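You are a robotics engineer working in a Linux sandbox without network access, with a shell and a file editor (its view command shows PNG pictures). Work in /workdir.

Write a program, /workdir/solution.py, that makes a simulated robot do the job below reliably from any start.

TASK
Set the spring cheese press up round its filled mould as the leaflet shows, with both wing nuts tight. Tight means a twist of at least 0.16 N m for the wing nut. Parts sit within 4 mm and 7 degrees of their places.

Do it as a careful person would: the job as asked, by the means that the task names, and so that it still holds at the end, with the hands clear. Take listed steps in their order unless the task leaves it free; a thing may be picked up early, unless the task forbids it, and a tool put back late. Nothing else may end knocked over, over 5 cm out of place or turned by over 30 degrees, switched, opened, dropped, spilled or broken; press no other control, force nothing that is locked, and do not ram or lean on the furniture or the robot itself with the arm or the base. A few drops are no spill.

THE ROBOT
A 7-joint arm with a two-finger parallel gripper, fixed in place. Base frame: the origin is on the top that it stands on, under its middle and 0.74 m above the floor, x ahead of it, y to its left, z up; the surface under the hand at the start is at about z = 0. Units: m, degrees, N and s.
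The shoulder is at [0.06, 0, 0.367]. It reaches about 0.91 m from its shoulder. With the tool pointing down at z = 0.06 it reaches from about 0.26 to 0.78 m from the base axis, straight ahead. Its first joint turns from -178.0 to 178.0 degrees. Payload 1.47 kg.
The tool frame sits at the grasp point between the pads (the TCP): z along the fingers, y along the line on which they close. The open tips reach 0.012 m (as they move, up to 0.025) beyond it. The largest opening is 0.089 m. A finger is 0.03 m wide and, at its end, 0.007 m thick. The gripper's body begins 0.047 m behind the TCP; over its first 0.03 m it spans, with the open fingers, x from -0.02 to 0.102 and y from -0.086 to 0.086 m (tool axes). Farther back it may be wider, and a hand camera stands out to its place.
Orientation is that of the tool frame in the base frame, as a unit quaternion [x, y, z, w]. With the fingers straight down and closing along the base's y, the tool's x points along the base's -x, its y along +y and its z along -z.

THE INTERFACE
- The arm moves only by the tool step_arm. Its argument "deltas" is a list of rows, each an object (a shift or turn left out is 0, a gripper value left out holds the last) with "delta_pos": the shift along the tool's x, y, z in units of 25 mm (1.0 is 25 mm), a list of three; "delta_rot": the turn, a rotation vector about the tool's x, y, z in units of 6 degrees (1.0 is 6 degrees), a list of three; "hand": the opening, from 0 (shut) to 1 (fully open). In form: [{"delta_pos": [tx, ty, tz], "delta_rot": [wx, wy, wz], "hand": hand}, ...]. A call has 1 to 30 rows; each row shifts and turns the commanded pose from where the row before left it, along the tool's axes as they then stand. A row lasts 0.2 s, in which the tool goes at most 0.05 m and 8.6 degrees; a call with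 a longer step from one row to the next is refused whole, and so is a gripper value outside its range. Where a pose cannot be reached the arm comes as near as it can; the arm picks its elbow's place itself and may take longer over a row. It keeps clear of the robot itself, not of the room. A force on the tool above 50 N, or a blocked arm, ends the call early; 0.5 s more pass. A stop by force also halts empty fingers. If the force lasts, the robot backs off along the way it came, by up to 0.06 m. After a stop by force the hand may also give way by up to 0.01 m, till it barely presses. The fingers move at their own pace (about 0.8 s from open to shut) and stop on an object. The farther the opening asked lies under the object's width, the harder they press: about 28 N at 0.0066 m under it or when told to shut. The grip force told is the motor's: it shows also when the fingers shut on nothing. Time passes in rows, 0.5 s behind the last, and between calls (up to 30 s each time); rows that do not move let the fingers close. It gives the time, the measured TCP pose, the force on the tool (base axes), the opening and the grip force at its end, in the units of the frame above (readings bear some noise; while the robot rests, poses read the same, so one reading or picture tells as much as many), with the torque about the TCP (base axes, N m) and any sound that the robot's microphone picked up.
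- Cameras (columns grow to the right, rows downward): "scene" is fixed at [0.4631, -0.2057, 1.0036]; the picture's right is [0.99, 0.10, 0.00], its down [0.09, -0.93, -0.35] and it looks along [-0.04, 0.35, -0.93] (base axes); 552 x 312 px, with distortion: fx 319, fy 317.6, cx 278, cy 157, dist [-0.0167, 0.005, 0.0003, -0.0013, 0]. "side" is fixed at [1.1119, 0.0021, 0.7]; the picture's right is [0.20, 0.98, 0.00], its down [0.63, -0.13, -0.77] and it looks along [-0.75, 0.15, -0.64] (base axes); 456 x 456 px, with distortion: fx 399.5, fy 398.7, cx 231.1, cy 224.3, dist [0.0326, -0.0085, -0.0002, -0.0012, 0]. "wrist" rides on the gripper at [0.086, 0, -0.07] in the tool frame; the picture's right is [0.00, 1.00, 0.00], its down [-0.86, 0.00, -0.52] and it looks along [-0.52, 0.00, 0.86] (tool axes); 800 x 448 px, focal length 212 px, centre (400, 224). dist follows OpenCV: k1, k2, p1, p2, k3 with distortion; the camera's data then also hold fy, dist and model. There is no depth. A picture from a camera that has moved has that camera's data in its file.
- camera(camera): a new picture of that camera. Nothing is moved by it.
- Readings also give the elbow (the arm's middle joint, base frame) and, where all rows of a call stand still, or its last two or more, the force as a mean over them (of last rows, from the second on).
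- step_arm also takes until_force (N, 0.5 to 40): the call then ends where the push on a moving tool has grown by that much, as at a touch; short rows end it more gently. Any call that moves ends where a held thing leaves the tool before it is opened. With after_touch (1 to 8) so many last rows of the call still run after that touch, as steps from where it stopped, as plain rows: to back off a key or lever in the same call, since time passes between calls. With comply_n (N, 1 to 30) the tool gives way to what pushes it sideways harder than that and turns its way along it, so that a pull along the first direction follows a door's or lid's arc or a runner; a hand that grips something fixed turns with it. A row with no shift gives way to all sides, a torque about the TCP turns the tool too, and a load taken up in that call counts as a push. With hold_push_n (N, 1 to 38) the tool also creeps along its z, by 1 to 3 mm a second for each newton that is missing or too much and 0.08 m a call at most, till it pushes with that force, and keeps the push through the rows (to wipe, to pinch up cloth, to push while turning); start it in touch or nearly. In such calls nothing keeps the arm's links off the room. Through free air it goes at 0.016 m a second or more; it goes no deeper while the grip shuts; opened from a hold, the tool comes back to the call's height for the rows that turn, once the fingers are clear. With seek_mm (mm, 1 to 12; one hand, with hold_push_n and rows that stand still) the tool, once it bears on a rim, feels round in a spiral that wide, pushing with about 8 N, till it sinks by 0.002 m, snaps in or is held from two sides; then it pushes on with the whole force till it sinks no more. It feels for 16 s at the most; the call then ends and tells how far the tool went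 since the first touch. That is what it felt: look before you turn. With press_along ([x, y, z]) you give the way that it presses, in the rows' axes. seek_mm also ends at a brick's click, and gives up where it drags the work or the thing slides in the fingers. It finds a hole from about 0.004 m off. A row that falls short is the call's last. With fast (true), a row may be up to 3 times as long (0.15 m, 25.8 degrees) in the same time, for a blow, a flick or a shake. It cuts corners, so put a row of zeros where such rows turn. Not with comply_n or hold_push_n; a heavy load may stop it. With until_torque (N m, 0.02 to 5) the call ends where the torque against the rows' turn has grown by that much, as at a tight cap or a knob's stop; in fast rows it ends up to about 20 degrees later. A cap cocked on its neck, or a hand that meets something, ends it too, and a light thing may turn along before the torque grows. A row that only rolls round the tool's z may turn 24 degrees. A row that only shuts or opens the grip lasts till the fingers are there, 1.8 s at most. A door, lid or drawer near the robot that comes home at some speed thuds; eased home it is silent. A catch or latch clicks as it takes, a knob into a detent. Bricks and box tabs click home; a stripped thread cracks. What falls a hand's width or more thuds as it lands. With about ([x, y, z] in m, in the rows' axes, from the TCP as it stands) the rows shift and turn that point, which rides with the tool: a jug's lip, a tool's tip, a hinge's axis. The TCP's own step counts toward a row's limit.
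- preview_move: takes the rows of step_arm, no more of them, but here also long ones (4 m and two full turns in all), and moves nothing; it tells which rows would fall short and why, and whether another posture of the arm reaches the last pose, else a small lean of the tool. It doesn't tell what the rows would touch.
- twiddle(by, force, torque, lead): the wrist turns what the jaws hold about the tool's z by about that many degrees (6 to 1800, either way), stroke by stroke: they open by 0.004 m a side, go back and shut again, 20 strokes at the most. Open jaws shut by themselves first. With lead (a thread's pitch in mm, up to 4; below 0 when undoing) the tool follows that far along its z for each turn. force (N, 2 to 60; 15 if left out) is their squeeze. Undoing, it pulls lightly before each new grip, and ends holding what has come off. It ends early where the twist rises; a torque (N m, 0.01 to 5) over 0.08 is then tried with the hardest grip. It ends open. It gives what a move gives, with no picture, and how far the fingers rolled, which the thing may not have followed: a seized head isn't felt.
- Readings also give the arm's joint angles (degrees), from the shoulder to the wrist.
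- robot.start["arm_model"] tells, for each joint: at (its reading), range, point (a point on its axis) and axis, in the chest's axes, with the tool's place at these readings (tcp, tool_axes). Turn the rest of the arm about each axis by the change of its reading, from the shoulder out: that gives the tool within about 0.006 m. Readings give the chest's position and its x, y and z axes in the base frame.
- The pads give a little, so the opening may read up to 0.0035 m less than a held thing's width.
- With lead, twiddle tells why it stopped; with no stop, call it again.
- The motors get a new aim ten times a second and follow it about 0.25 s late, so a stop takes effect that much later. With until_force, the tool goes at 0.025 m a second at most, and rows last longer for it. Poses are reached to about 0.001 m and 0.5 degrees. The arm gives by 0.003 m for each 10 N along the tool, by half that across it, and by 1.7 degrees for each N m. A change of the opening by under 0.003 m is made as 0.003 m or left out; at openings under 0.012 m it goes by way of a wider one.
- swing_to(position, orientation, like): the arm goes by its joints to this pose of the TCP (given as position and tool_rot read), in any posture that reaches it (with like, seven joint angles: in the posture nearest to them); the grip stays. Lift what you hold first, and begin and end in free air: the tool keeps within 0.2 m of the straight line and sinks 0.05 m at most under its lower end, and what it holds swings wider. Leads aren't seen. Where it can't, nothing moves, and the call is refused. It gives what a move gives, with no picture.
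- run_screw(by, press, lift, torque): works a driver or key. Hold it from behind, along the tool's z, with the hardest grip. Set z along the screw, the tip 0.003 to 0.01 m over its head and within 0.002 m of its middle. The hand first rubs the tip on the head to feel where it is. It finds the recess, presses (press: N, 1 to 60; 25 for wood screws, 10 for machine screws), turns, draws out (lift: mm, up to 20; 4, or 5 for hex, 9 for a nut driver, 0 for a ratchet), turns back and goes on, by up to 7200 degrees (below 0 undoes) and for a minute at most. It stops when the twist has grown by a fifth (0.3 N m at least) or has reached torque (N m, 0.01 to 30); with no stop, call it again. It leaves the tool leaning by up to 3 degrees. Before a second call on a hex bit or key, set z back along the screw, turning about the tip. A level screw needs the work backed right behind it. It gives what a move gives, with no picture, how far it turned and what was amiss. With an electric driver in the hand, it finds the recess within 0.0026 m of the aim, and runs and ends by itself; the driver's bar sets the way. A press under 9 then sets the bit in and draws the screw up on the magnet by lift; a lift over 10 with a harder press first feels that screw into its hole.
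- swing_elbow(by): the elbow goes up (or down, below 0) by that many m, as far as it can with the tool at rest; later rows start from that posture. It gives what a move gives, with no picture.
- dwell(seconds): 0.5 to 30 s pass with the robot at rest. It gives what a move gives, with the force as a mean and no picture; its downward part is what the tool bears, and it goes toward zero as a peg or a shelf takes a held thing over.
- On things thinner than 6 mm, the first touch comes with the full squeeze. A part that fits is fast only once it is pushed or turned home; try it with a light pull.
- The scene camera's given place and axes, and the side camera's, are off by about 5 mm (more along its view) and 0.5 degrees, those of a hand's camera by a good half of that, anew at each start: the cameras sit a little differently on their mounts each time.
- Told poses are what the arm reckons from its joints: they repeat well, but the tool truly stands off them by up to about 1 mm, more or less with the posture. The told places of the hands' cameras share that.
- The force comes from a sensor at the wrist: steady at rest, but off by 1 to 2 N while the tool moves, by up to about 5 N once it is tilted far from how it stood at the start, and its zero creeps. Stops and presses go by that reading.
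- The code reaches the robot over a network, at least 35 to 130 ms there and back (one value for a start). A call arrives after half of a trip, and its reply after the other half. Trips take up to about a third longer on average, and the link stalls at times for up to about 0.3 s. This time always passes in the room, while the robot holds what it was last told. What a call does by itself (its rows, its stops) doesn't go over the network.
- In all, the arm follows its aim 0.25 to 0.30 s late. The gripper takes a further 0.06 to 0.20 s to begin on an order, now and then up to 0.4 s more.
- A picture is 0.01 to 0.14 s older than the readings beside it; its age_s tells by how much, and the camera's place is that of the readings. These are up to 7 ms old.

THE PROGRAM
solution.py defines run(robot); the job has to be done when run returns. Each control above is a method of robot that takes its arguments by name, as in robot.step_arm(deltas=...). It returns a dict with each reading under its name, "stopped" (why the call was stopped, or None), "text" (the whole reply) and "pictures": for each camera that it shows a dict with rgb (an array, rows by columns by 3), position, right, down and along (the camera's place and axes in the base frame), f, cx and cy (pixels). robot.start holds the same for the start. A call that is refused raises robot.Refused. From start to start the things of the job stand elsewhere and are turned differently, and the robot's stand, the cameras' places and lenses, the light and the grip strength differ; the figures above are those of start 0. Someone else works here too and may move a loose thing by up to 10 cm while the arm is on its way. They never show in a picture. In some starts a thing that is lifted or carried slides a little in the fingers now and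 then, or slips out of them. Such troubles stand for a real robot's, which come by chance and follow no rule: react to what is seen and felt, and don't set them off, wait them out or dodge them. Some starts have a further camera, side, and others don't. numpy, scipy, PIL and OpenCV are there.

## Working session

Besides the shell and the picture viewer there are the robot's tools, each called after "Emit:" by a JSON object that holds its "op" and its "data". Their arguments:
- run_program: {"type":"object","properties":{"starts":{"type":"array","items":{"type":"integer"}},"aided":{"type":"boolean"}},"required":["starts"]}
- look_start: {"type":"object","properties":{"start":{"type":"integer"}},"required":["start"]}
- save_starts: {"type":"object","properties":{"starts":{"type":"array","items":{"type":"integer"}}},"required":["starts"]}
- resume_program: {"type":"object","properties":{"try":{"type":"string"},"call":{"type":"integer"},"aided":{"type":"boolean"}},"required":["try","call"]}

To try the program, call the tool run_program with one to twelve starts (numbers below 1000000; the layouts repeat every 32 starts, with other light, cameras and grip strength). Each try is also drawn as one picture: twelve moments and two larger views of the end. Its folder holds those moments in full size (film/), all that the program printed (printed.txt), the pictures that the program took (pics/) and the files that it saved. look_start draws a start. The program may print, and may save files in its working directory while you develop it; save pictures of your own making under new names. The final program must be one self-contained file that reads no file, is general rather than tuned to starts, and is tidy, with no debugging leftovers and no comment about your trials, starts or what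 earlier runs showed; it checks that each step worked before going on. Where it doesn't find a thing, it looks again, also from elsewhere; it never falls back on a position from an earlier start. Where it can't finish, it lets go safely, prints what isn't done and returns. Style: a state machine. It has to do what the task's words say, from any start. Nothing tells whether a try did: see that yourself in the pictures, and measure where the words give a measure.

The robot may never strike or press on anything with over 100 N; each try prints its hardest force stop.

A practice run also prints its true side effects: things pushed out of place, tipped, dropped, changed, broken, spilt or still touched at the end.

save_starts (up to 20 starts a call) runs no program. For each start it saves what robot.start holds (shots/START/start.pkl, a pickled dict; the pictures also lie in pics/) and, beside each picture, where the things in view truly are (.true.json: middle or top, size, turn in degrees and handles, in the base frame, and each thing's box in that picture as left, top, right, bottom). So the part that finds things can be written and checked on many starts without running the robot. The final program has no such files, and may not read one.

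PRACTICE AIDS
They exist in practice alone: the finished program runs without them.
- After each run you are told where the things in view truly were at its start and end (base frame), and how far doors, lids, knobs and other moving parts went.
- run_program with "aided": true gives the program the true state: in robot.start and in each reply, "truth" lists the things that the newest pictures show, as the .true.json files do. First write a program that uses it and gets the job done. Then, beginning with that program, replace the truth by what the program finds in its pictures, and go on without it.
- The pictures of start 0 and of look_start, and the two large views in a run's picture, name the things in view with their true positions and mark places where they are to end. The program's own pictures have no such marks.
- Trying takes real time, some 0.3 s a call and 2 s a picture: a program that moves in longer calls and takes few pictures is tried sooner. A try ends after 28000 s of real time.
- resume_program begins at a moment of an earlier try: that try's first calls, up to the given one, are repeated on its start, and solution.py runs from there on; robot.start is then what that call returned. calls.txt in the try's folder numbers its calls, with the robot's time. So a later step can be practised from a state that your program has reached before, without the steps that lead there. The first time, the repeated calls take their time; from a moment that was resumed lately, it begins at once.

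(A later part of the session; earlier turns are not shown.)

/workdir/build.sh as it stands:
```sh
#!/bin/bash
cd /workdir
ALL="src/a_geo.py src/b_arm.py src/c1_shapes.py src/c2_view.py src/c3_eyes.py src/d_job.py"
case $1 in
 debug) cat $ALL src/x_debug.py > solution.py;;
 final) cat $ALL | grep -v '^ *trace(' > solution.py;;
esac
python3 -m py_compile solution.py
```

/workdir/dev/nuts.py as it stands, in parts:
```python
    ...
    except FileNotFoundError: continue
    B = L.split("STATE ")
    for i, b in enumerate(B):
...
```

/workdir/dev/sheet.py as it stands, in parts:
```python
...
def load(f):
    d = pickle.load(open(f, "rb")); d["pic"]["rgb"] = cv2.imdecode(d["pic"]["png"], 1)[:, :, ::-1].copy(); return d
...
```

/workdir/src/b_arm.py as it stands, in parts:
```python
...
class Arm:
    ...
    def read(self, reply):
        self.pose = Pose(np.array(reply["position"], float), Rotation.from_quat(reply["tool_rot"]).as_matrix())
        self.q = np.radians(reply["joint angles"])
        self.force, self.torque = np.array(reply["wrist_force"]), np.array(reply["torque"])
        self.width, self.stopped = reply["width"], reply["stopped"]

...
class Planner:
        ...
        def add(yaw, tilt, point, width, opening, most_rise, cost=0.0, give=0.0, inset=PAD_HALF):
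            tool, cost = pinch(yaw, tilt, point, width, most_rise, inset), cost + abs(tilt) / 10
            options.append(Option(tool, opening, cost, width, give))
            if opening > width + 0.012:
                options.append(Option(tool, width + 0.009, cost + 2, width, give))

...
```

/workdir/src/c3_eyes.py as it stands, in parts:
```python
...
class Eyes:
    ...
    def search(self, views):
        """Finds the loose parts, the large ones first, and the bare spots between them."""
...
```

```bash
cd /workdir; cat > dev/moved.py <<'E'
import pickle, glob, sys
last = {}
for f in sorted(glob.glob(f'/workdir/runs/{sys.argv[1]}/p*.pkl')):
    d = pickle.load(open(f,'rb'))
    for t in d['truth']:
        if any(n in t['name'] for n in sys.argv[2:]) and last.get(t['name']) != t['centre']:
            last[t['name']] = t['centre']; print(f[-8:], d['tag'], t['name'], t['centre'])
E
python3 dev/moved.py 055_start2054 leaflet base mould dish follower; awk '/STATE approach/{f=1} f' runs/055_start2054/log.txt | grep -v "CANDID\|^    " | cut -c1-200 | head -60
```

```text
p001.pkl look_round None press base [0.481, -0.226, 0.096]
p001.pkl look_round None drip dish [0.482, -0.225, 0.042]
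p001.pkl look_round None filled cheese mould [0.482, -0.226, 0.071]
p001.pkl look_round None cheese follower [0.878, -0.318, 0.022]
p001.pkl look_round None cheese press leaflet [0.686, -0.037, 0.133]
p013.pkl drag follower cheese follower [0.84, -0.314, 0.022]
p016.pkl align follower cheese follower [0.48, -0.226, 0.159]
p017.pkl align follower cheese follower [0.481, -0.227, 0.146]
p018.pkl check_fit follower drip dish [0.48, -0.228, 0.042]
p018.pkl check_fit follower filled cheese mould [0.479, -0.229, 0.071]
p018.pkl check_fit follower cheese follower [0.479, -0.228, 0.103]
STATE approach follower
  229.1 set_jaws p [0.4176 0.0419 0.3101] e [-0.1  0.2  0.1] [ 0.1 -0.1 -0.1] F [0.2 0.2 0.3] T [-0.03  0.02  0.01] w 0.0304 [  8 -20  -1 140   0  60 -60]   
  232.6 swing p [ 0.8369 -0.3124  0.2001] e [-0.2 -0.3  0.1] [-0.1 -0.1 -0.1] F [-0.1 -1.1 -0.5] T [ 0.08 -0.08  0.13] w 0.0304 [-18  63  -4  60  56  12 -60]   
  233.8 follow p [ 0.8367 -0.3122  0.144 ] e [-0.4 -0.1  0. ] [-0.2 -0.1 -0. ] F [-0.3 -0.7 -0.2] T [ 0.07 -0.06  0.09] w 0.0304 [-20  71   1  55  58   9 -65]   
  PIC 11 
  FIT follower q 0.58 err [-0.3 -0.7  0. ] yaw 0.0 lean 0/0
  237.3 follow p [ 0.8379 -0.3125  0.0764] e [-0.2 -0.2  0.4] [-0.2 -0.1 -0. ] F [-0.3 -1.   0. ] T [ 0.1  -0.05  0.12] w 0.0304 [-21  83   3  44  56   8 -66]   [('until_force', 8)]
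  PIC 12 
  FIT follower q 0.54 err [-0.2 -0.6  0.2] yaw 0.0 lean 0/0
  239.9 follow p [ 0.8378 -0.3119  0.0439] e [-0.4  0.2 -0.1] [-0.2 -0.1 -0. ] F [-0.1 -0.7 -0.2] T [ 0.06 -0.06  0.08] w 0.0304 [-21  91   2  34  53   9 -62]   [('until_force', 8)]
STATE drag follower
  246.5 follow p [ 0.8017 -0.3068  0.0391] e [0. 0. 0.] [0. 0. 0.] F [ 2.8 -0.7  6.8] T [ 0.09 -0.17  0.05] w 0.0304 [-31  82  26  53  63  -4 -94]   [('hold_push_n', 6), ('press_along', [-0.7660444431
  248.0 follow p [ 0.7987 -0.3053  0.1288] e [ -3.    1.5 -10.3] [0.2 1.  0. ] F [ 0.1 -0.5 -0.5] T [ 0.05 -0.04  0.07] w 0.0304 [-29  65  17  68  63  -1 -83]   
  PIC 13 
  FIT follower q 0.57 err [ 0.4 -0.9  0.1] yaw 0.0 lean 0/0
STATE plan follower
STATE approach follower
  249.9 set_jaws p [ 0.799  -0.3058  0.1312] e [-2.7  1.  -7.9] [0.1 0.8 0. ] F [ 0.1 -0.9 -0.1] T [ 0.09 -0.02  0.1 ] w 0.0524 [-29  65  17  68  63  -1 -83]   
  251.1 swing p [ 0.826  -0.3148  0.1501] e [ 0.3  0.1 -0.1] [-0.1  0.2  0. ] F [ 0.3 -0.3 -0.4] T [ 0.03 -0.05  0.05] w 0.0524 [-23  68   0  57  82  19 -95]   
  PIC 14 
  FIT follower q 0.65 err [ 0.2 -0.3  0.1] yaw 0.0 lean 0/0
  254.8 follow p [ 0.8254 -0.3139  0.0821] e [-0.1  0.5 -0.1] [-0.   0.1 -0.1] F [ 0.1 -0.7 -0.1] T [ 0.07 -0.03  0.1 ] w 0.0524 [ -24   78    2   48   85   17 -100]   [('until_force', 8)]
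  PIC 15 
  FIT follower q 0.44 err [0.2 0.  0.1] yaw 0.0 lean 0/0
  257.2 follow p [ 0.8255 -0.3139  0.0505] e [-0.1  0.1  0.3] [-0.1  0.1  0. ] F [ 0.1 -0.8 -0.3] T [ 0.08 -0.05  0.11] w 0.0524 [ -24   85    3   42   84   17 -100]   [('until_force', 8)]
STATE pick follower
  258.7 set_jaws p [ 0.8254 -0.3138  0.0502] e [-0.2  0.2 -0. ] [-0.1  0.1  0. ] F [-0.1 -0.7 -0.3] T [ 0.08 -0.09  0.11] w 0.0337 [ -24   85    3   42   84   17 -100]   
  259.7 follow p [ 0.8251 -0.3138  0.0751] e [-0.5  0.2 -0.1] [-0.   0.2 -0.1] F [ 0.  -0.8 -1.1] T [ 0.08 -0.07  0.1 ] w 0.0337 [ -24   79    3   47   84   17 -100]   
STATE carry follower
  262.3 follow p [ 0.8253 -0.3144  0.2996] e [-0.3 -0.4  0.2] [-0.1  0.2  0. ] F [-0.1 -0.6 -0.9] T [ 0.06 -0.06  0.08] w 0.0337 [-18  52  -9  65  70  26 -76]   
  265.1 swing p [ 0.4725 -0.2401  0.2995] e [-0.4 -0.6 -0.5] [ 0.  -0.1 -0.3] F [ 0.8  0.1 -1.8] T [ 0.13 -0.02  0.09] w 0.0337 [ -51   17   -2  110   50   84 -133]   
  266.5 follow p [ 0.4729 -0.2392  0.1874] e [-0.   0.3  0.4] [0.  0.  0.1] F [ 0.7  0.3 -2.2] T [ 0.14 -0.04  0.06] w 0.0337 [ -50   29   -1  112   53   75 -143]   
STATE align follower
  PIC 16 
  HAND follower q 0.56 err [ 0.2  0.5 -2.2] yaw 0.0 lean 1/0
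  FIT base q 0.55 err [-0.  -0.  -0.6] yaw -0.1 lean 0/0
  268.0 follow p [ 0.4732 -0.2389  0.1748] e [-0.6  0.  -0.1] [ 0.2  0.1 -0.1] F [ 0.7  0.1 -1.8] T [ 0.11 -0.02  0.09] w 0.0337 [ -50   30   -1  113   53   73 -144]   [('until_force', 8)]
  PIC 17 
  HAND follower q 0.51 err [ 0.1  0.8 -1.6] yaw 0.0 lean 0/1
  FIT base q 0.53 err [ 0.4 -0.4 -0.3] yaw 0.0 lean 0/0
  269.5 follow p [ 0.473  -0.2385  0.1636] e [-0.6  0.3  0.1] [-0.   0.2 -0. ] F [ 0.9  0.2 -1.8] T [ 0.1  -0.01  0.09] w 0.0337 [ -50   31   -1  113   53   72 -145]   [('until_force', 8)]
STATE enter follower
  270.4 follow p [ 0.4729 -0.2387  0.1627] e [-0.7  0.1  0.2] [-0.   0.3 -0.1] F [ 0.9  0.2 -1.7] T [ 0.1  -0.01  0.1 ] w 0.0337 [ -50   31   -1  113   53   72 -145]   
  273.2 follow p [ 0.4739 -0.2386  0.1538] e [0.3 0.2 1.3] [0.1 0.2 0.1] F [2.2 2.2 0.7] T [ 0.14 -0.12  0.08] w 0.0337 [ -50   33   -1  112   53   71 -146]   [('until_force', 7)]
LOWER 0 0 [ 0.4817 -0.226   0.1013] [2.2 2.2 0.7]
STATE lower follower
  274.4 follow p [ 0.4733 -0.2384  0.1391] e [-0.3  0.4  1. ] [-0.1  0.1 -0. ] F [ 1.4  0.9 -2. ] T [ 0.16 -0.03  0.11] w 0.0337 [ -50   34    0  112   54   70 -147]   [('until_force', 10)]
  276.3 follow p [ 0.473  -0.2394  0.1331] e [0. 0. 0.] [0. 0. 0.] F [ 0.9 -0.1 -0.7] T [ 0.15 -0.02  0.1 ] w 0.0337 [ -50   35    0  112   54   70 -147] stopped in row 5: the force on the tool change
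  277.6 set_jaws p [ 0.4733 -0.2384  0.1333] e [0.3 1.  0.2] [-0.1 -0.1 -0. ] F [ 0.8  0.1 -1.4] T [ 0.14 -0.03  0.09] w 0.0455 [ -50   35    0  112   54   70 -147]   
  278.6 follow p [ 0.4729 -0.2385  0.189 ] e [-0.1  0.9 -0.1] [-0.1  0.1  0.1] F [ 0.7  0.4 -1.3] T [ 0.12 -0.02  0.06] w 0.0455 [ -50   28   -1  113   52   74 -143]   
STATE check_fit follower
  PIC 18 
  FIT base q 0.55 err [ 0.5 -0.6 -0.2] yaw 0.1 lean 0/0
  FIT follower q 0.78 err [ 0.3 -0.4 -0.3] yaw 0.0 lean 0/0
STATE note_fit follower
STATE finish follower
  279.9 rest p [ 0.4732 -0.2385  0.1891] e [0.2 0.9 0. ] [-0.1 -0.1 -0. ] F [ 0.8  0.2 -1.5] T [ 0.14 -0.03  0.08] w 0.0455 [ -50   28   -1  113   52   74 -143]   
  281.6 follow p [ 0.4732 -0.239   0.2639] e [ 0.  -0.5  0.9] [ 0.1 -0.1 -0. ] F [ 1.   0.  -1.1] T [0.14 0.   0.11] w 0.0455 [ -50   20   -1  112   50   80 -136]   
  282.8 follow p [ 0.4732 -0.2388  0.3194] e [ 0.  -0.3  0.3] [0.1 0.1 0. ] F [ 0.9  0.  -1.2] T [ 0.14 -0.01  0.1 ] w 0.0455 [ -50   15   -2  110   49   85 -131]   
```

```bash
cd /workdir; cat > dev/ends.py <<'E'
import pickle, glob, sys, numpy as np
rows = []
for run in sorted(sum((glob.glob(f"/workdir/runs/{p}*") for p in sys.argv[1:]), [])):
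    F = sorted(glob.glob(run + "/p*.pkl"))
    if len(F) < 50: continue
    last = {}
    for f in F[-8:]:
        for t in pickle.load(open(f, "rb"))["truth"]: last[t["name"]] = np.array(t["centre"])
    try: b = last["press base"]; o = [np.hypot(*(last[n] - b)[:2]) * 1e3 for n in ("drip dish", "filled cheese mould", "cheese follower", "cross bar")]
    except KeyError: continue
    if o[3] < 10: rows.append((run[-16:].split("/")[-1], *o))
A = np.array([r[1:] for r in rows]); print(len(A)); print(np.percentile(A, [50, 90, 97, 100], axis=0).round(1))
for r in rows:
    if max(r[1:]) > 2.5: print(r[0], np.round(r[1:], 1))
E
python3 dev/ends.py 03 04 05
```

```text
124
[[1.  1.  1.  1. ]
 [1.4 1.4 2.2 1.4]
 [2.1 2.  2.2 1.4]
 [2.2 2.2 2.2 2.2]]
```

```bash
cd /workdir; ./build.sh debug; sed -n 26,34p runs/051_start2058/calls.txt
```

```text
26 70.0 s camera
27 73.5 s step_arm
28 73.6 s camera
29 75.3 s dwell
30 78.7 s step_arm
31 80.3 s step_arm
32 80.3 s camera
33 82.0 s swing_to
34 82.1 s camera
```

Emit:
{"op": "resume_program", "data": {"try": "051_start2058", "call": 31, "aided": true}}

```text
start 2058: the program ran to its end; ended at 935 s after 484 calls; force stops 0; side effects: none; picture: runs/056_start2058/film.png
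truly, at the start (base frame, m): press base middle [0.387, 0.227, 0.096], turned -2.0 degrees; drip dish middle [0.2, 0.046, 0.01], turned 8.0 degrees; filled cheese mould middle [0.181, 0.286, 0.036], turned 104.0 degrees; cheese follower middle [0.624, 0.209, 0.022], turned 173.0 degrees; cross bar middle [0.48, 0.016, 0.009], turned 165.0 degrees; press spring middle [0.672, 0.018, 0.014], turned -60.0 degrees; thrust collar middle [0.712, 0.217, 0.005], turned 37.0 degrees; press spring middle [0.445, 0.347, 0.014], turned -13.0 degrees; thrust collar middle [0.653, 0.074, 0.005], turned -38.0 degrees; wing nut middle [0.569, 0.322, 0.008], turned 96.0 degrees; wing nut middle [0.586, -0.068, 0.008], turned 90.0 degrees; cheese press leaflet middle [0.337, 0.5, 0.133], turned 5.0 degrees
truly, at the end (base frame, m): press base middle [0.387, 0.226, 0.096], turned -2.0 degrees; drip dish middle [0.388, 0.228, 0.042], turned 69.0 degrees; filled cheese mould middle [0.387, 0.226, 0.071], turned 72.0 degrees; cheese follower middle [0.387, 0.226, 0.103], turned -143.0 degrees; cross bar middle [0.387, 0.226, 0.134], turned 178.0 degrees; press spring middle [0.299, 0.228, 0.157], turned -55.0 degrees; thrust collar middle [0.475, 0.223, 0.175], turned 110.0 degrees; press spring middle [0.475, 0.223, 0.157], turned 29.0 degrees; thrust collar middle [0.299, 0.228, 0.175], turned 50.0 degrees; wing nut middle [0.475, 0.223, 0.191], turned -83.0 degrees; wing nut middle [0.299, 0.229, 0.191], turned -86.0 degrees; cheese press leaflet middle [0.337, 0.5, 0.133], turned 5.0 degrees
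The press is set up, and both wing nuts are tight.
```

Emit:
{"op": "run_program", "data": {"starts": [356,357,358,359,360,361,362,363,364,365,366,367], "aided": true}}

```text
start 356: the program ran to its end; ended at 803 s after 453 calls; force stops 0; side effects: none; picture: runs/057_start356/film.png
truly, at the start (base frame, m): press base middle [0.419, 0.202, 0.096], turned 7.0 degrees; drip dish middle [0.2, 0.026, 0.01], turned 17.0 degrees; filled cheese mould middle [0.152, 0.274, 0.036], turned 138.0 degrees; cheese follower middle [0.693, 0.107, 0.022], turned 94.0 degrees; cross bar middle [0.393, 0.063, 0.009], turned -6.0 degrees; press spring middle [0.621, 0.286, 0.014], turned 140.0 degrees; thrust collar middle [0.394, 0.322, 0.005], turned -46.0 degrees; press spring middle [0.648, -0.049, 0.014], turned 125.0 degrees; thrust collar middle [0.609, 0.184, 0.005], turned 89.0 degrees; wing nut middle [0.405, 0.003, 0.008], turned -25.0 degrees; wing nut middle [0.589, 0.107, 0.008], turned -132.0 degrees
truly, at the end (base frame, m): press base middle [0.418, 0.202, 0.096], turned 7.0 degrees; drip dish middle [0.419, 0.202, 0.042], turned 6.0 degrees; filled cheese mould middle [0.418, 0.203, 0.071], turned 40.0 degrees; cheese follower middle [0.418, 0.203, 0.103], turned 146.0 degrees; cross bar middle [0.418, 0.203, 0.134], turned 7.0 degrees; press spring middle [0.332, 0.191, 0.157], turned -152.0 degrees; thrust collar middle [0.505, 0.212, 0.176], turned 66.0 degrees; press spring middle [0.505, 0.212, 0.157], turned -141.0 degrees; thrust collar middle [0.331, 0.191, 0.175], turned -174.0 degrees; wing nut middle [0.331, 0.191, 0.191], turned -71.0 degrees; wing nut middle [0.505, 0.213, 0.191], turned -73.0 degrees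; cheese press leaflet middle [0.414, 0.458, 0.133], turned -1.0 degrees
approach: the follower is not where it was
The press is set up, and both wing nuts are tight.

start 357: the program ran to its end; ended at 831 s after 472 calls; force stops 0; side effects: none; picture: runs/057_start357/film.png
truly, at the start (base frame, m): press base middle [0.469, -0.055, 0.096], turned -40.0 degrees; drip dish middle [0.318, -0.177, 0.01], turned -81.0 degrees; filled cheese mould middle [0.24, 0.18, 0.036], turned -127.0 degrees; cheese follower middle [0.624, -0.202, 0.022], turned -147.0 degrees; cross bar middle [0.432, -0.356, 0.009], turned -47.0 degrees; press spring middle [0.567, -0.345, 0.014], turned -70.0 degrees; thrust collar middle [0.597, -0.391, 0.005], turned -12.0 degrees; press spring middle [0.63, -0.321, 0.014], turned 46.0 degrees; thrust collar middle [0.701, -0.331, 0.005], turned -68.0 degrees; wing nut middle [0.778, -0.219, 0.008], turned -39.0 degrees; wing nut middle [0.535, -0.244, 0.008], turned -9.0 degrees; cheese press leaflet middle [0.675, 0.108, 0.133], turned -40.0 degrees
truly, at the end (base frame, m): press base middle [0.469, -0.056, 0.096], turned -39.0 degrees; drip dish middle [0.469, -0.056, 0.042], turned -151.0 degrees; filled cheese mould middle [0.469, -0.055, 0.071], turned 119.0 degrees; cheese follower middle [0.469, -0.055, 0.103], turned -157.0 degrees; cross bar middle [0.469, -0.056, 0.134], turned -39.0 degrees; press spring middle [0.537, -0.112, 0.157], turned 11.0 degrees; thrust collar middle [0.401, 0.0, 0.176], turned 118.0 degrees; press spring middle [0.401, 0.0, 0.157], turned 115.0 degrees; thrust collar middle [0.537, -0.112, 0.175], turned 13.0 degrees; wing nut middle [0.401, 0.0, 0.191], turned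 60.0 degrees; wing nut middle [0.537, -0.112, 0.191], turned -121.0 degrees; cheese press leaflet middle [0.675, 0.108, 0.133], turned -40.0 degrees
approach: the collar is not where it was
The press is set up, and both wing nuts are tight.

start 358: the program ran to its end; ended at 1235 s after 713 calls; force stops 0; side effects: none; picture: runs/057_start358/film.png
truly, at the start (base frame, m): press base middle [0.481, -0.226, 0.096], turned -45.0 degrees; drip dish middle [0.264, -0.081, 0.01], turned -66.0 degrees; filled cheese mould middle [0.388, 0.004, 0.036], turned 76.0 degrees; cheese follower middle [0.826, -0.324, 0.022], turned -71.0 degrees; cross bar middle [0.282, -0.348, 0.009], turned -146.0 degrees; press spring middle [0.725, -0.281, 0.014], turned -100.0 degrees; thrust collar middle [0.526, -0.389, 0.005], turned 36.0 degrees; press spring middle [0.631, -0.466, 0.014], turned 62.0 degrees; thrust collar middle [0.645, -0.409, 0.005], turned 83.0 degrees; wing nut middle [0.431, -0.369, 0.008], turned -153.0 degrees; wing nut middle [0.407, -0.322, 0.008], turned -151.0 degrees; cheese press leaflet middle [0.686, -0.037, 0.133], turned -42.0 degrees; tin whey basin middle [0.306, 0.363, 0.031], turned -135.0 degrees
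truly, at the end (base frame, m): press base middle [0.48, -0.226, 0.096], turned -45.0 degrees; drip dish middle [0.481, -0.225, 0.042], turned -4.0 degrees; filled cheese mould middle [0.48, -0.226, 0.071], turned 2.0 degrees; cheese follower middle [0.48, -0.226, 0.103], turned 19.0 degrees; cross bar middle [0.481, -0.226, 0.134], turned -45.0 degrees; press spring middle [0.543, -0.288, 0.157], turned -22.0 degrees; thrust collar middle [0.418, -0.164, 0.175], turned 157.0 degrees; press spring middle [0.419, -0.164, 0.157], turned 108.0 degrees; thrust collar middle [0.543, -0.288, 0.176], turned 157.0 degrees; wing nut middle [0.418, -0.164, 0.191], turned 55.0 degrees; wing nut middle [0.543, -0.288, 0.191], turned -125.0 degrees; cheese press leaflet middle [0.686, -0.037, 0.133], turned -42.0 degrees
carry: the cross bar has slipped
carry: the spring has slipped
enter: the spring does not go in
relocate: the wing nut has slipped
carry: the wing nut has slipped
The press is set up, and both wing nuts are tight.

start 359: the program ran to its end; ended at 900 s after 495 calls; force stops 0; side effects: none; picture: runs/057_start359/film.png
truly, at the start (base frame, m): press base middle [0.441, 0.171, 0.096], turned 16.0 degrees; drip dish middle [0.255, -0.033, 0.01], turned 20.0 degrees; filled cheese mould middle [0.22, 0.211, 0.036], turned -100.0 degrees; cheese follower middle [0.687, 0.0, 0.022], turned -2.0 degrees; cross bar middle [0.419, -0.107, 0.009], turned 104.0 degrees; press spring middle [0.657, 0.334, 0.014], turned 76.0 degrees; thrust collar middle [0.638, 0.189, 0.005], turned -41.0 degrees; press spring middle [0.57, -0.055, 0.014], turned 35.0 degrees; thrust collar middle [0.61, 0.119, 0.005], turned -6.0 degrees; wing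 nut middle [0.696, 0.204, 0.008], turned -135.0 degrees; wing nut middle [0.696, 0.126, 0.008], turned 128.0 degrees; cheese press leaflet middle [0.415, 0.401, 0.133], turned 0.0 degrees
truly, at the end (base frame, m): press base middle [0.438, 0.171, 0.096], turned 14.0 degrees; drip dish middle [0.438, 0.172, 0.042], turned 51.0 degrees; filled cheese mould middle [0.437, 0.171, 0.071], turned -115.0 degrees; cheese follower middle [0.437, 0.172, 0.103], turned 30.0 degrees; cross bar middle [0.438, 0.171, 0.134], turned -166.0 degrees; press spring middle [0.353, 0.149, 0.157], turned -146.0 degrees; thrust collar middle [0.352, 0.15, 0.175], turned 76.0 degrees; press spring middle [0.523, 0.193, 0.157], turned 126.0 degrees; thrust collar middle [0.523, 0.193, 0.175], turned 98.0 degrees; wing nut middle [0.352, 0.149, 0.191], turned 117.0 degrees; wing nut middle [0.523, 0.192, 0.191], turned 113.0 degrees; cheese press leaflet middle [0.415, 0.401, 0.133], turned 0.0 degrees
pick: stopped in row 2: the held thing left the tool; the commanded pose is now the measured one
carry: the follower has slipped
The press is set up, and both wing nuts are tight.

start 360: the program ran to its end; ended at 825 s after 449 calls; force stops 0; side effects: none; picture: runs/057_start360/film.png
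truly, at the start (base frame, m): press base middle [0.397, 0.249, 0.096], turned -8.0 degrees; drip dish middle [0.191, 0.115, 0.01], turned 13.0 degrees; filled cheese mould middle [0.192, 0.309, 0.036], turned 136.0 degrees; cheese follower middle [0.718, 0.278, 0.022], turned 123.0 degrees; cross bar middle [0.444, 0.035, 0.009], turned -132.0 degrees; press spring middle [0.357, 0.364, 0.014], turned 178.0 degrees; thrust collar middle [0.305, 0.089, 0.005], turned -47.0 degrees; press spring middle [0.578, 0.116, 0.014], turned -2.0 degrees; thrust collar middle [0.588, 0.27, 0.005], turned 124.0 degrees; wing nut middle [0.617, 0.217, 0.008], turned -154.0 degrees; wing nut middle [0.665, 0.117, 0.008], turned -155.0 degrees; cheese press leaflet middle [0.394, 0.514, 0.133], turned 3.0 degrees
truly, at the end (base frame, m): press base middle [0.397, 0.248, 0.096], turned -8.0 degrees; drip dish middle [0.398, 0.248, 0.042], turned -45.0 degrees; filled cheese mould middle [0.397, 0.249, 0.071], turned 98.0 degrees; cheese follower middle [0.398, 0.249, 0.103], turned 55.0 degrees; cross bar middle [0.397, 0.249, 0.134], turned 172.0 degrees; press spring middle [0.484, 0.237, 0.157], turned -165.0 degrees; thrust collar middle [0.31, 0.26, 0.175], turned 15.0 degrees; press spring middle [0.31, 0.26, 0.157], turned 80.0 degrees; thrust collar middle [0.484, 0.236, 0.176], turned -121.0 degrees; wing nut middle [0.484, 0.236, 0.191], turned 91.0 degrees; wing nut middle [0.31, 0.26, 0.191], turned 91.0 degrees; cheese press leaflet middle [0.394, 0.514, 0.133], turned 3.0 degrees
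carry: the cross bar has slipped
The press is set up, and both wing nuts are tight.

start 361: the program ran to its end; ended at 747 s after 442 calls; force stops 0; side effects: none; picture: runs/057_start361/film.png
truly, at the start (base frame, m): press base middle [0.338, -0.095, 0.096], turned -39.0 degrees; drip dish middle [0.094, -0.185, 0.01], turned -47.0 degrees; filled cheese mould middle [0.209, 0.064, 0.036], turned -156.0 degrees; cheese follower middle [0.648, -0.26, 0.022], turned 130.0 degrees; cross bar middle [0.125, -0.306, 0.009], turned -134.0 degrees; press spring middle [0.484, -0.247, 0.014], turned -160.0 degrees; thrust collar middle [0.218, -0.352, 0.005], turned -166.0 degrees; press spring middle [0.503, -0.177, 0.014], turned -17.0 degrees; thrust collar middle [0.401, -0.251, 0.005], turned 79.0 degrees; wing nut middle [0.421, -0.379, 0.008], turned 30.0 degrees; wing nut middle [0.438, -0.29, 0.008], turned -33.0 degrees; cheese press leaflet middle [0.514, 0.075, 0.133], turned -45.0 degrees
truly, at the end (base frame, m): press base middle [0.338, -0.094, 0.096], turned -39.0 degrees; drip dish middle [0.337, -0.094, 0.042], turned -13.0 degrees; filled cheese mould middle [0.337, -0.094, 0.071], turned 176.0 degrees; cheese follower middle [0.338, -0.094, 0.103], turned 165.0 degrees; cross bar middle [0.339, -0.094, 0.134], turned -39.0 degrees; press spring middle [0.27, -0.038, 0.157], turned -106.0 degrees; thrust collar middle [0.269, -0.039, 0.175], turned -58.0 degrees; press spring middle [0.406, -0.15, 0.157], turned 2.0 degrees; thrust collar middle [0.405, -0.151, 0.175], turned 174.0 degrees; wing nut middle [0.27, -0.038, 0.191], turned -121.0 degrees; wing nut middle [0.405, -0.15, 0.191], turned 51.0 degrees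; cheese press leaflet middle [0.514, 0.075, 0.133], turned -45.0 degrees
The press is set up, and both wing nuts are tight.

start 362: the program ran to its end; ended at 746 s after 433 calls; force stops 0; side effects: none; picture: runs/057_start362/film.png
truly, at the start (base frame, m): press base middle [0.387, 0.227, 0.096], turned -2.0 degrees; drip dish middle [0.2, 0.046, 0.01], turned 8.0 degrees; filled cheese mould middle [0.181, 0.286, 0.036], turned 104.0 degrees; cheese follower middle [0.624, 0.209, 0.022], turned 173.0 degrees; cross bar middle [0.48, 0.016, 0.009], turned 165.0 degrees; press spring middle [0.672, 0.018, 0.014], turned -60.0 degrees; thrust collar middle [0.712, 0.217, 0.005], turned 37.0 degrees; press spring middle [0.445, 0.347, 0.014], turned -13.0 degrees; thrust collar middle [0.653, 0.074, 0.005], turned -38.0 degrees; wing nut middle [0.569, 0.322, 0.008], turned 96.0 degrees; wing nut middle [0.586, -0.068, 0.008], turned 90.0 degrees
truly, at the end (base frame, m): press base middle [0.387, 0.226, 0.096], turned -2.0 degrees; drip dish middle [0.388, 0.226, 0.042], turned -14.0 degrees; filled cheese mould middle [0.387, 0.227, 0.071], turned 12.0 degrees; cheese follower middle [0.388, 0.228, 0.103], turned -129.0 degrees; cross bar middle [0.387, 0.225, 0.134], turned 178.0 degrees; press spring middle [0.299, 0.228, 0.157], turned 21.0 degrees; thrust collar middle [0.475, 0.222, 0.175], turned 110.0 degrees; press spring middle [0.475, 0.223, 0.157], turned 29.0 degrees; thrust collar middle [0.3, 0.228, 0.175], turned 51.0 degrees; wing nut middle [0.475, 0.223, 0.191], turned -82.0 degrees; wing nut middle [0.3, 0.229, 0.191], turned 97.0 degrees; cheese press leaflet middle [0.337, 0.5, 0.133], turned 5.0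 degrees
The press is set up, and both wing nuts are tight.

start 363: the program ran to its end; ended at 769 s after 435 calls; force stops 0; side effects: none; picture: runs/057_start363/film.png
truly, at the start (base frame, m): press base middle [0.469, -0.176, 0.096], turned -42.0 degrees; drip dish middle [0.214, -0.113, 0.01], turned -78.0 degrees; filled cheese mould middle [0.375, 0.075, 0.036], turned -41.0 degrees; cheese follower middle [0.676, -0.34, 0.022], turned -156.0 degrees; cross bar middle [0.416, -0.471, 0.009], turned 143.0 degrees; press spring middle [0.339, -0.243, 0.014], turned -88.0 degrees; thrust collar middle [0.627, -0.429, 0.005], turned -12.0 degrees; press spring middle [0.451, -0.015, 0.014], turned 41.0 degrees; thrust collar middle [0.64, -0.174, 0.005], turned 113.0 degrees; wing nut middle [0.389, -0.288, 0.008], turned -24.0 degrees; wing nut middle [0.74, -0.243, 0.008], turned 49.0 degrees
truly, at the end (base frame, m): press base middle [0.468, -0.176, 0.096], turned -42.0 degrees; drip dish middle [0.468, -0.177, 0.042], turned -93.0 degrees; filled cheese mould middle [0.469, -0.176, 0.071], turned -129.0 degrees; cheese follower middle [0.468, -0.176, 0.103], turned 161.0 degrees; cross bar middle [0.469, -0.176, 0.134], turned 138.0 degrees; press spring middle [0.403, -0.117, 0.157], turned -18.0 degrees; thrust collar middle [0.403, -0.116, 0.176], turned 71.0 degrees; press spring middle [0.534, -0.235, 0.157], turned 24.0 degrees; thrust collar middle [0.534, -0.235, 0.175], turned 160.0 degrees; wing nut middle [0.533, -0.236, 0.191], turned 56.0 degrees; wing nut middle [0.403, -0.117, 0.191], turned 56.0 degrees; cheese press leaflet middle [0.642, 0.063, 0.133], turned -46.0 degrees
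The press is set up, and both wing nuts are tight.

start 364: the program ran to its end; ended at 806 s after 449 calls; force stops 0; side effects: none; picture: runs/057_start364/film.png
truly, at the start (base frame, m): press base middle [0.207, 0.487, 0.096], turned 72.0 degrees; drip dish middle [0.095, 0.72, 0.01], turned -92.0 degrees; filled cheese mould middle [0.267, 0.738, 0.036], turned 149.0 degrees; cheese follower middle [0.135, 0.278, 0.022], turned 116.0 degrees; cross bar middle [0.066, 0.531, 0.009], turned -88.0 degrees; press spring middle [-0.118, 0.301, 0.014], turned 47.0 degrees; thrust collar middle [0.285, 0.19, 0.005], turned 11.0 degrees; press spring middle [-0.013, 0.393, 0.014], turned 32.0 degrees; thrust collar middle [0.264, 0.275, 0.005], turned 152.0 degrees; wing nut middle [-0.04, 0.451, 0.008], turned 155.0 degrees; wing nut middle [0.0, 0.598, 0.008], turned -142.0 degrees
truly, at the end (base frame, m): press base middle [0.206, 0.487, 0.096], turned 72.0 degrees; drip dish middle [0.208, 0.486, 0.042], turned -52.0 degrees; filled cheese mould middle [0.207, 0.487, 0.071], turned -125.0 degrees; cheese follower middle [0.207, 0.486, 0.103], turned 53.0 degrees; cross bar middle [0.207, 0.488, 0.134], turned -107.0 degrees; press spring middle [0.18, 0.403, 0.157], turned 50.0 degrees; thrust collar middle [0.18, 0.403, 0.176], turned -50.0 degrees; press spring middle [0.233, 0.572, 0.157], turned 49.0 degrees; thrust collar middle [0.234, 0.571, 0.175], turned -86.0 degrees; wing nut middle [0.233, 0.571, 0.191], turned 172.0 degrees; wing nut middle [0.18, 0.403, 0.191], turned 172.0 degrees; cheese press leaflet middle [0.448, 0.557, 0.133], turned -90.0 degrees
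The press is set up, and both wing nuts are tight.

start 365: the program ran to its end; ended at 801 s after 452 calls; force stops 0; side effects: none; picture: runs/057_start365/film.png
truly, at the start (base frame, m): press base middle [0.444, 0.173, 0.096], turned -96.0 degrees; drip dish middle [0.205, -0.024, 0.01], turned -10.0 degrees; filled cheese mould middle [0.215, 0.218, 0.036], turned 1.0 degrees; cheese follower middle [0.762, 0.18, 0.022], turned -133.0 degrees; cross bar middle [0.344, -0.104, 0.009], turned 89.0 degrees; press spring middle [0.688, -0.045, 0.014], turned -83.0 degrees; thrust collar middle [0.709, 0.047, 0.005], turned -88.0 degrees; press spring middle [0.654, 0.163, 0.014], turned 97.0 degrees; thrust collar middle [0.514, 0.014, 0.005], turned -94.0 degrees; wing nut middle [0.575, 0.049, 0.008], turned 24.0 degrees; wing nut middle [0.531, -0.044, 0.008], turned -59.0 degrees
truly, at the end (base frame, m): press base middle [0.443, 0.173, 0.096], turned -97.0 degrees; drip dish middle [0.442, 0.173, 0.042], turned 76.0 degrees; filled cheese mould middle [0.444, 0.173, 0.071], turned 74.0 degrees; cheese follower middle [0.444, 0.174, 0.103], turned 160.0 degrees; cross bar middle [0.444, 0.173, 0.134], turned -97.0 degrees; press spring middle [0.454, 0.261, 0.157], turned -85.0 degrees; thrust collar middle [0.454, 0.26, 0.175], turned -94.0 degrees; press spring middle [0.434, 0.086, 0.157], turned 74.0 degrees; thrust collar middle [0.434, 0.085, 0.175], turned -41.0 degrees; wing nut middle [0.433, 0.085, 0.191], turned -180.0 degrees; wing nut middle [0.453, 0.26, 0.191], turned -163.0 degrees; cheese press leaflet middle [0.351, 0.418, 0.133], turned 1.0 degrees
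carry: the held thing left the tool; the commanded pose is now the measured one
The press is set up, and both wing nuts are tight.

start 366: the program ran to its end; ended at 767 s after 430 calls; force stops 0; side effects: none; picture: runs/057_start366/film.png
truly, at the start (base frame, m): press base middle [0.33, 0.292, 0.096], turned 5.0 degrees; drip dish middle [0.094, 0.277, 0.01], turned -5.0 degrees; filled cheese mould middle [0.05, 0.397, 0.036], turned 91.0 degrees; cheese follower middle [0.532, 0.389, 0.022], turned -169.0 degrees; cross bar middle [0.338, 0.166, 0.009], turned 178.0 degrees; press spring middle [0.332, 0.417, 0.014], turned 33.0 degrees; thrust collar middle [0.279, 0.084, 0.005], turned -151.0 degrees; press spring middle [0.448, 0.406, 0.014], turned -165.0 degrees; thrust collar middle [0.574, 0.107, 0.005], turned -165.0 degrees; wing nut middle [0.69, 0.189, 0.008], turned -112.0 degrees; wing nut middle [0.521, 0.208, 0.008], turned 57.0 degrees; cheese press leaflet middle [0.355, 0.569, 0.133], turned 0.0 degrees; tin whey basin middle [-0.19, 0.573, 0.031], turned -90.0 degrees
truly, at the end (base frame, m): press base middle [0.331, 0.291, 0.096], turned 5.0 degrees; drip dish middle [0.331, 0.291, 0.042], turned -91.0 degrees; filled cheese mould middle [0.33, 0.291, 0.071], turned 6.0 degrees; cheese follower middle [0.33, 0.292, 0.103], turned -135.0 degrees; cross bar middle [0.331, 0.291, 0.134], turned -174.0 degrees; press spring middle [0.418, 0.3, 0.157], turned 99.0 degrees; thrust collar middle [0.419, 0.299, 0.175], turned -70.0 degrees; press spring middle [0.244, 0.282, 0.157], turned -128.0 degrees; thrust collar middle [0.243, 0.282, 0.175], turned -68.0 degrees; wing nut middle [0.418, 0.299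, 0.191], turned -77.0 degrees; wing nut middle [0.243, 0.282, 0.191], turned -79.0 degrees; cheese press leaflet middle [0.355, 0.569, 0.133], turned 0.0 degrees
The press is set up, and both wing nuts are tight.

start 367: the program ran to its end; ended at 763 s after 429 calls; force stops 0; side effects: none; picture: runs/057_start367/film.png
truly, at the start (base frame, m): press base middle [0.422, 0.352, 0.096], turned 0.0 degrees; drip dish middle [0.179, 0.167, 0.01], turned -14.0 degrees; filled cheese mould middle [0.214, 0.351, 0.036], turned 61.0 degrees; cheese follower middle [0.606, 0.239, 0.022], turned 78.0 degrees; cross bar middle [0.343, 0.142, 0.009], turned -99.0 degrees; press spring middle [0.586, 0.058, 0.014], turned 101.0 degrees; thrust collar middle [0.449, 0.211, 0.005], turned -72.0 degrees; press spring middle [0.483, 0.109, 0.014], turned 95.0 degrees; thrust collar middle [0.606, 0.131, 0.005], turned 170.0 degrees; wing nut middle [0.501, 0.155, 0.008], turned 164.0 degrees; wing nut middle [0.704, 0.171, 0.008], turned -44.0 degrees; cheese press leaflet middle [0.435, 0.557, 0.133], turned -4.0 degrees
truly, at the end (base frame, m): press base middle [0.422, 0.351, 0.096], turned 0.0 degrees; drip dish middle [0.421, 0.35, 0.042], turned -75.0 degrees; filled cheese mould middle [0.422, 0.351, 0.071], turned 121.0 degrees; cheese follower middle [0.422, 0.352, 0.103], turned 138.0 degrees; cross bar middle [0.422, 0.351, 0.134], turned 180.0 degrees; press spring middle [0.51, 0.351, 0.157], turned -160.0 degrees; thrust collar middle [0.334, 0.351, 0.175], turned -22.0 degrees; press spring middle [0.334, 0.351, 0.157], turned 112.0 degrees; thrust collar middle [0.51, 0.351, 0.175], turned -100.0 degrees; wing nut middle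 [0.334, 0.351, 0.191], turned -92.0 degrees; wing nut middle [0.51, 0.351, 0.191], turned -84.0 degrees; cheese press leaflet middle [0.435, 0.557, 0.133], turned -4.0 degrees
The press is set up, and both wing nuts are tight.
```

```bash
cd /workdir; python3 dev/summ.py 057 8; python3 dev/nuts.py 057 056 054
```

```text
057_start356 probes win2 win2 | maxF (np.float64(6.0), '721.0 run_down wing nut') | torques ['0.27', '0.26']
     144.3 approach follower: FIT follower q 0.00 err [-12.9  53.1   0. ] yaw 0.0 lean 0/0
     144.3 approach follower: SETBACK the follower is not where it was
057_start357 probes spr3 | maxF (np.float64(5.5), '486.8 start_thread wing nut') | torques ['0.24', '0.25']
     295.9 approach collar: FIT collar q 0.00 err [68.5 32.  -0.5] yaw 0.0 lean 0/0
     295.9 approach collar: SETBACK the collar is not where it was
     409.6 relocate wing nut
057_start358 probes spr31 spr5 win2 win2 | maxF (np.float64(5.0), '1186.5 run_down wing nut') | torques ['0.24', '0.24']
     188.9 carry cross bar: SETBACK the cross bar has slipped
     288.3 carry spring: SETBACK the spring has slipped
     339.6 approach spring: FIT spring q 0.39 err [-3.3 -0.   7. ] yaw 0.0 lean 0/90
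     346.8 approach spring: FIT spring q 0.48 err [-0.7 -2.   7. ] yaw 0.0 lean 0/90
     350.5 approach spring: FIT spring q 0.33 err [ 4.4 -2.2  7. ] yaw 0.0 lean 0/90
     361.3 align spring: HAND spring q 0.30 err [4.4 5.2 6.1] yaw 0.0 lean 0/89
     364.3 align spring: HAND spring q 0.27 err [4.  5.  8.6] yaw 0.0 lean 1/89
     471.0 enter spring: SETBACK the spring does not go in
057_start359 probes spr3 | maxF (np.float64(7.3), '834.6 run_down wing nut') | torques ['0.25', '0.29']
     90.0 align drip dish: FIT base q 0.27 err [-1.3  0.4 -0. ] yaw -0.1 lean 0/0
     144.7 pick follower: SETBACK stopped in row 2: the held thing left the tool; the commanded pose is now the measured one
     209.0 carry follower: SETBACK the follower has slipped
     396.2 check_fit spring: FIT spring q 0.24 err [-0.5  0.4  0.9] yaw 0.0 lean 2/0
     396.2 inspect spring
     399.3 inspect spring: FIT spring q 0.27 err [-1.3  0.5  0.1] yaw 0.0 lean 2/0
     825.2 run_down wing nut: FIT wing nut q 0.51 err [-1.8  2.7  1. ] yaw -0.7 lean 0/0
057_start360 probes - | maxF (np.float64(5.0), '129.5 align mould') | torques ['0.25', '0.25']
     84.2 align drip dish: HAND drip dish q 0.43 err [-2.5  2.  -0.5] yaw 0.0 lean 2/3
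     185.2 carry cross bar: SETBACK the cross bar has slipped
057_start361 probes - | maxF (np.float64(7.3), '400.4 start_thread wing nut') | torques ['0.25', '0.26']
057_start362 probes spr3 | maxF (np.float64(5.1), '720.4 run_down wing nut') | torques ['0.26', '0.25']
057_start363 probes - | maxF (np.float64(7.6), '416.5 start_thread wing nut') | torques ['0.27', '0.26']
     341.8 relocate wing nut
057_start364 probes spr3 spr3 | maxF (np.float64(7.3), '244.0 enter spring') | torques ['0.25', '0.25']
     9.4 look_round None: leaflet err [0.9 7.3 0.2] yaw 0.3 lean 0/0
057_start365 probes - | maxF (np.float64(7.3), '508.6 start_thread wing nut') | torques ['0.24', '0.26']
     108.6 carry mould: SETBACK the held thing left the tool; the commanded pose is now the measured one
     278.0 align spring: HAND spring q 0.40 err [ 0.1 -0.1 -4.1] yaw 0.0 lean 1/0
     281.7 align spring: HAND spring q 0.43 err [-0.1  0.6 -4.5] yaw 0.0 lean 1/1
057_start366 probes - | maxF (np.float64(8.2), '474.1 start_thread wing nut') | torques ['0.27', '0.27']
     331.3 align collar: HAND collar q 0.25 err [0.  1.9 0.9] yaw 0.0 lean 1/0
057_start367 probes win2 | maxF (np.float64(4.5), '117.5 carry mould') | torques ['0.24', '0.29']
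0 Counter()
0 2 Counter()
2 4 Counter()
4 7 Counter()
7 30 Counter()Traceback (most recent call last):
  File "/workdir/dev/nuts.py", line 23, in <module>
    print(np.percentile([r[6] for r in rows if r[-1] == "up"], [0, 10, 50, 90, 100]))
          ~~~~~~~~~~~~~^^^^^^^^^^^^^^^^^^^^^^^^^^^^^^^^^^^^^^^^^^^^^^^^^^^^^^^^^^^^^
    return _quantile_unchecked(
        a, q, axis, out, overwrite_input, method, keepdims, weights)
    return _ureduce(a,
                    func=_quantile_ureduce_func,
    ...<5 lines>...
                    overwrite_input=overwrite_input,
                    method=method)
    r = func(a, **kwargs)
    result = _quantile(arr,
                       quantiles=q,
    ...<2 lines>...
                       out=out,
                       weights=wgt)
    slices_having_nans = np.isnan(arr[-1, ...])
                                  ~~~^^^^^^^^^
IndexError: index -1 is out of bounds for axis 0 with size 0
```

```bash
cd /workdir; sed -i 's|    B = L.split("STATE ")|    B = L.replace("STATE pick wing nut\\n", "" if "STATE approach" in L else "STATE pick wing nut\\n").replace("STATE approach", "STATE pick").split("STATE ")|' dev/nuts.py; python3 dev/nuts.py 057 056 054; awk '/288.3/{f=1} f' runs/057_start358/log.txt | grep -v "follow p\|swing p\|set_jaws\|LOWER\|MOUNT" | cut -c1-160 | head -90
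```

```text
28 Counter({'up': 28})
0 2 Counter({'up': 28})
2 4 Counter()
4 7 Counter()
7 30 Counter()
[0.0412  0.0412  0.0416  0.04176 0.0421 ]
SETBACK the spring has slipped
STATE recover spring
  289.3 rest p [ 0.6284 -0.4638  0.2002] e [-0.1  0.  -0.4] [0. 0. 0.] F [ 0.2 -0.1 -0.2] T [0.02 0.02 0.  ] w 0.0024 [-38  55  -1  58   0  57   6]   
STATE survey spring
  PIC 41 
  PIC 42 
  PIC 43 
  PIC 44 
  PIC 45 
  PIC 46 
  CANDIDATES base [0.53, 0.06, 0.06, 0.06, 0.07, 0.06]
  CANDIDATES leaflet [0.34, 0.02, 0.01, 0.01, 0.01, 0.03]
  CANDIDATES wing nut [0.52, 0.5, 0.08, 0.09, 0.05]
  CANDIDATES collar [0.86, 0.71, 0.16, 0.06, 0.06]
  CANDIDATES spring [0.35, 0.29, 0.01]
  FOUND 
    base err [-0.8 -0.9 -0.1] yaw -0.1 lean 0/0
    leaflet err [-1.5  1.8  0. ] yaw 0.7 lean 0/0
    spring err [-0.8 -1.   0.3] yaw 1.7 lean 90/90
    spring err [-1.  -1.3  0. ] yaw 0.0 lean 0/0
    collar err [-0.7 -0.4 -0.5] yaw 0.0 lean 0/0
    collar err [-0.6 -1.1 -0.6] yaw 0.0 lean 0/0
    wing nut err [ 0.1 -0.9  0. ] yaw 4.2 lean 90/90
    wing nut err [-0.  -0.5  0. ] yaw 0.9 lean 90/90
STATE choose spring
STATE plan spring
STATE approach spring
  PIC 47 
  FIT spring q 0.39 err [-3.3 -0.   7. ] yaw 0.0 lean 0/90
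STATE plan spring
STATE approach spring
  PIC 48 
  FIT spring q 0.48 err [-0.7 -2.   7. ] yaw 0.0 lean 0/90
  PIC 49 
  FIT spring q 0.33 err [ 4.4 -2.2  7. ] yaw 0.0 lean 0/90
STATE pick spring
STATE carry spring
STATE align spring
  PIC 50 
  HAND spring q 0.30 err [4.4 5.2 6.1] yaw 0.0 lean 0/89
  FIT base q 0.54 err [-0.2 -0.1 -0.2] yaw 0.0 lean 0/0
  PIC 51 
  HAND spring q 0.27 err [4.  5.  8.6] yaw 0.0 lean 1/89
  FIT base q 0.52 err [-0.6  0.  -0.2] yaw 0.1 lean 0/0
STATE enter spring
SETBACK the spring does not go in
STATE recover spring
  472.1 rest p [ 0.4144 -0.1742  0.2318] e [0.  0.2 0.2] [0. 0. 0.] F [ 0.4  0.5 -0.1] T [-0.06  0.06  0.  ] w 0.0144 [ -39   -4   -4  144   51   52 -125]   
STATE survey spring
  PIC 52 
  PIC 53 
  PIC 54 
  PIC 55 
  PIC 56 
  PIC 57 
  CANDIDATES base [0.53, 0.0, 0.08, 0.07, 0.08, 0.07]
  CANDIDATES leaflet [0.26, 0.03, 0.01, 0.01, 0.0]
  CANDIDATES wing nut [0.52, 0.52, 0.52, 0.05, 0.05, 0.05]
  CANDIDATES collar [0.77, 0.75, 0.14, 0.08, 0.1, 0.07]
  CANDIDATES spring [0.37, 0.25, 0.01, 0.0, 0.0]
  FOUND 
    base err [-0.7 -0.4  0.1] yaw 0.0 lean 0/0
    leaflet err [ 2.  -2.6  0.2] yaw -0.1 lean 0/0
    spring err [2.3 1.8 0.6] yaw 3.0 lean 90/90
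    spring err [-1.7 -0.9 -0. ] yaw 0.0 lean 0/0
    collar err [-0.7 -0.5 -0.7] yaw 0.0 lean 0/0
    collar err [-0.6 -0.9 -0.7] yaw 0.0 lean 0/0
    wing nut err [-0.2 -0.8  0. ] yaw 0.9 lean 90/90
    wing nut err [-0.3 -0.5 -0. ] yaw -0.6 lean 90/90
STATE choose spring
STATE plan spring
STATE approach spring
  PIC 58 
  FIT spring q 0.42 err [ 1.  -2.8  0.5] yaw 4.7 lean 90/90
  PIC 59 
  FIT spring q 0.40 err [ 1.7 -1.6  0.5] yaw 3.0 lean 90/90
STATE pick spring
STATE stand_up spring
  PIC 60 
  FIT spring q 0.53 err [-0.7 -1.1  0. ] yaw 0.0 lean 0/180
STATE plan spring
STATE approach spring
  PIC 61 
  FIT spring q 0.47 err [-0.  -1.4 -0.1] yaw 0.0 lean 0/180
  PIC 62 
  FIT spring q 0.41 err [ 0.3 -1.7 -0.1] yaw 0.0 lean 0/180
STATE pick spring
STATE carry spring
STATE align spring
  PIC 63 
```

```bash
cd /workdir; python3 - <<'E'
import glob, re, collections, pickle
C = collections.Counter(); n = 0
for run in sorted(glob.glob('runs/0[2-5]*')):
    try: L = open(run + '/log.txt').read()
    except FileNotFoundError: continue
    n += 1
    for b in L.split("STATE ")[1:]:
        head = b.split("\n")[0]
        m = re.search(r"SETBACK .*(slipped|left the tool)", b)
        if m and not head.startswith("stand_up"): C[head.split(" ", 1)[1]] += 1
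print(n, C)
T = collections.defaultdict(set)
for run in sorted(glob.glob('runs/0[2-5]*')):
    for f in sorted(glob.glob(run + '/p*.pkl')):
        d = pickle.load(open(f, 'rb'))
        if not d['tag'].startswith('survey'): continue
        for t in d['truth']:
            if t['name'] in ('drip dish', 'filled cheese mould', 'cheese follower', 'cross bar', 'thrust collar') and t.get('tilt', 0) > 8: T[t['name']].add((run[5:], t['tilt']))
for k, v in T.items(): print(k, sorted(v))
E
```

```text
196 Counter({'cross bar': 19, 'mould': 11, 'follower': 8, 'drip dish': 6, 'wing nut': 4, 'spring': 4, 'collar': 2})
cross bar [('020_start9', 180), ('023_start19', 90), ('023_start26', 90), ('023_start30', 90), ('033_start227', 180), ('042_start338', 32), ('042_start338', 180), ('045_start338', 32), ('046_start338', 32), ('047_start352', 90), ('048_start352', 90)]
drip dish [('032_start141', 180), ('039_start302', 19), ('040_start302', 19)]
```

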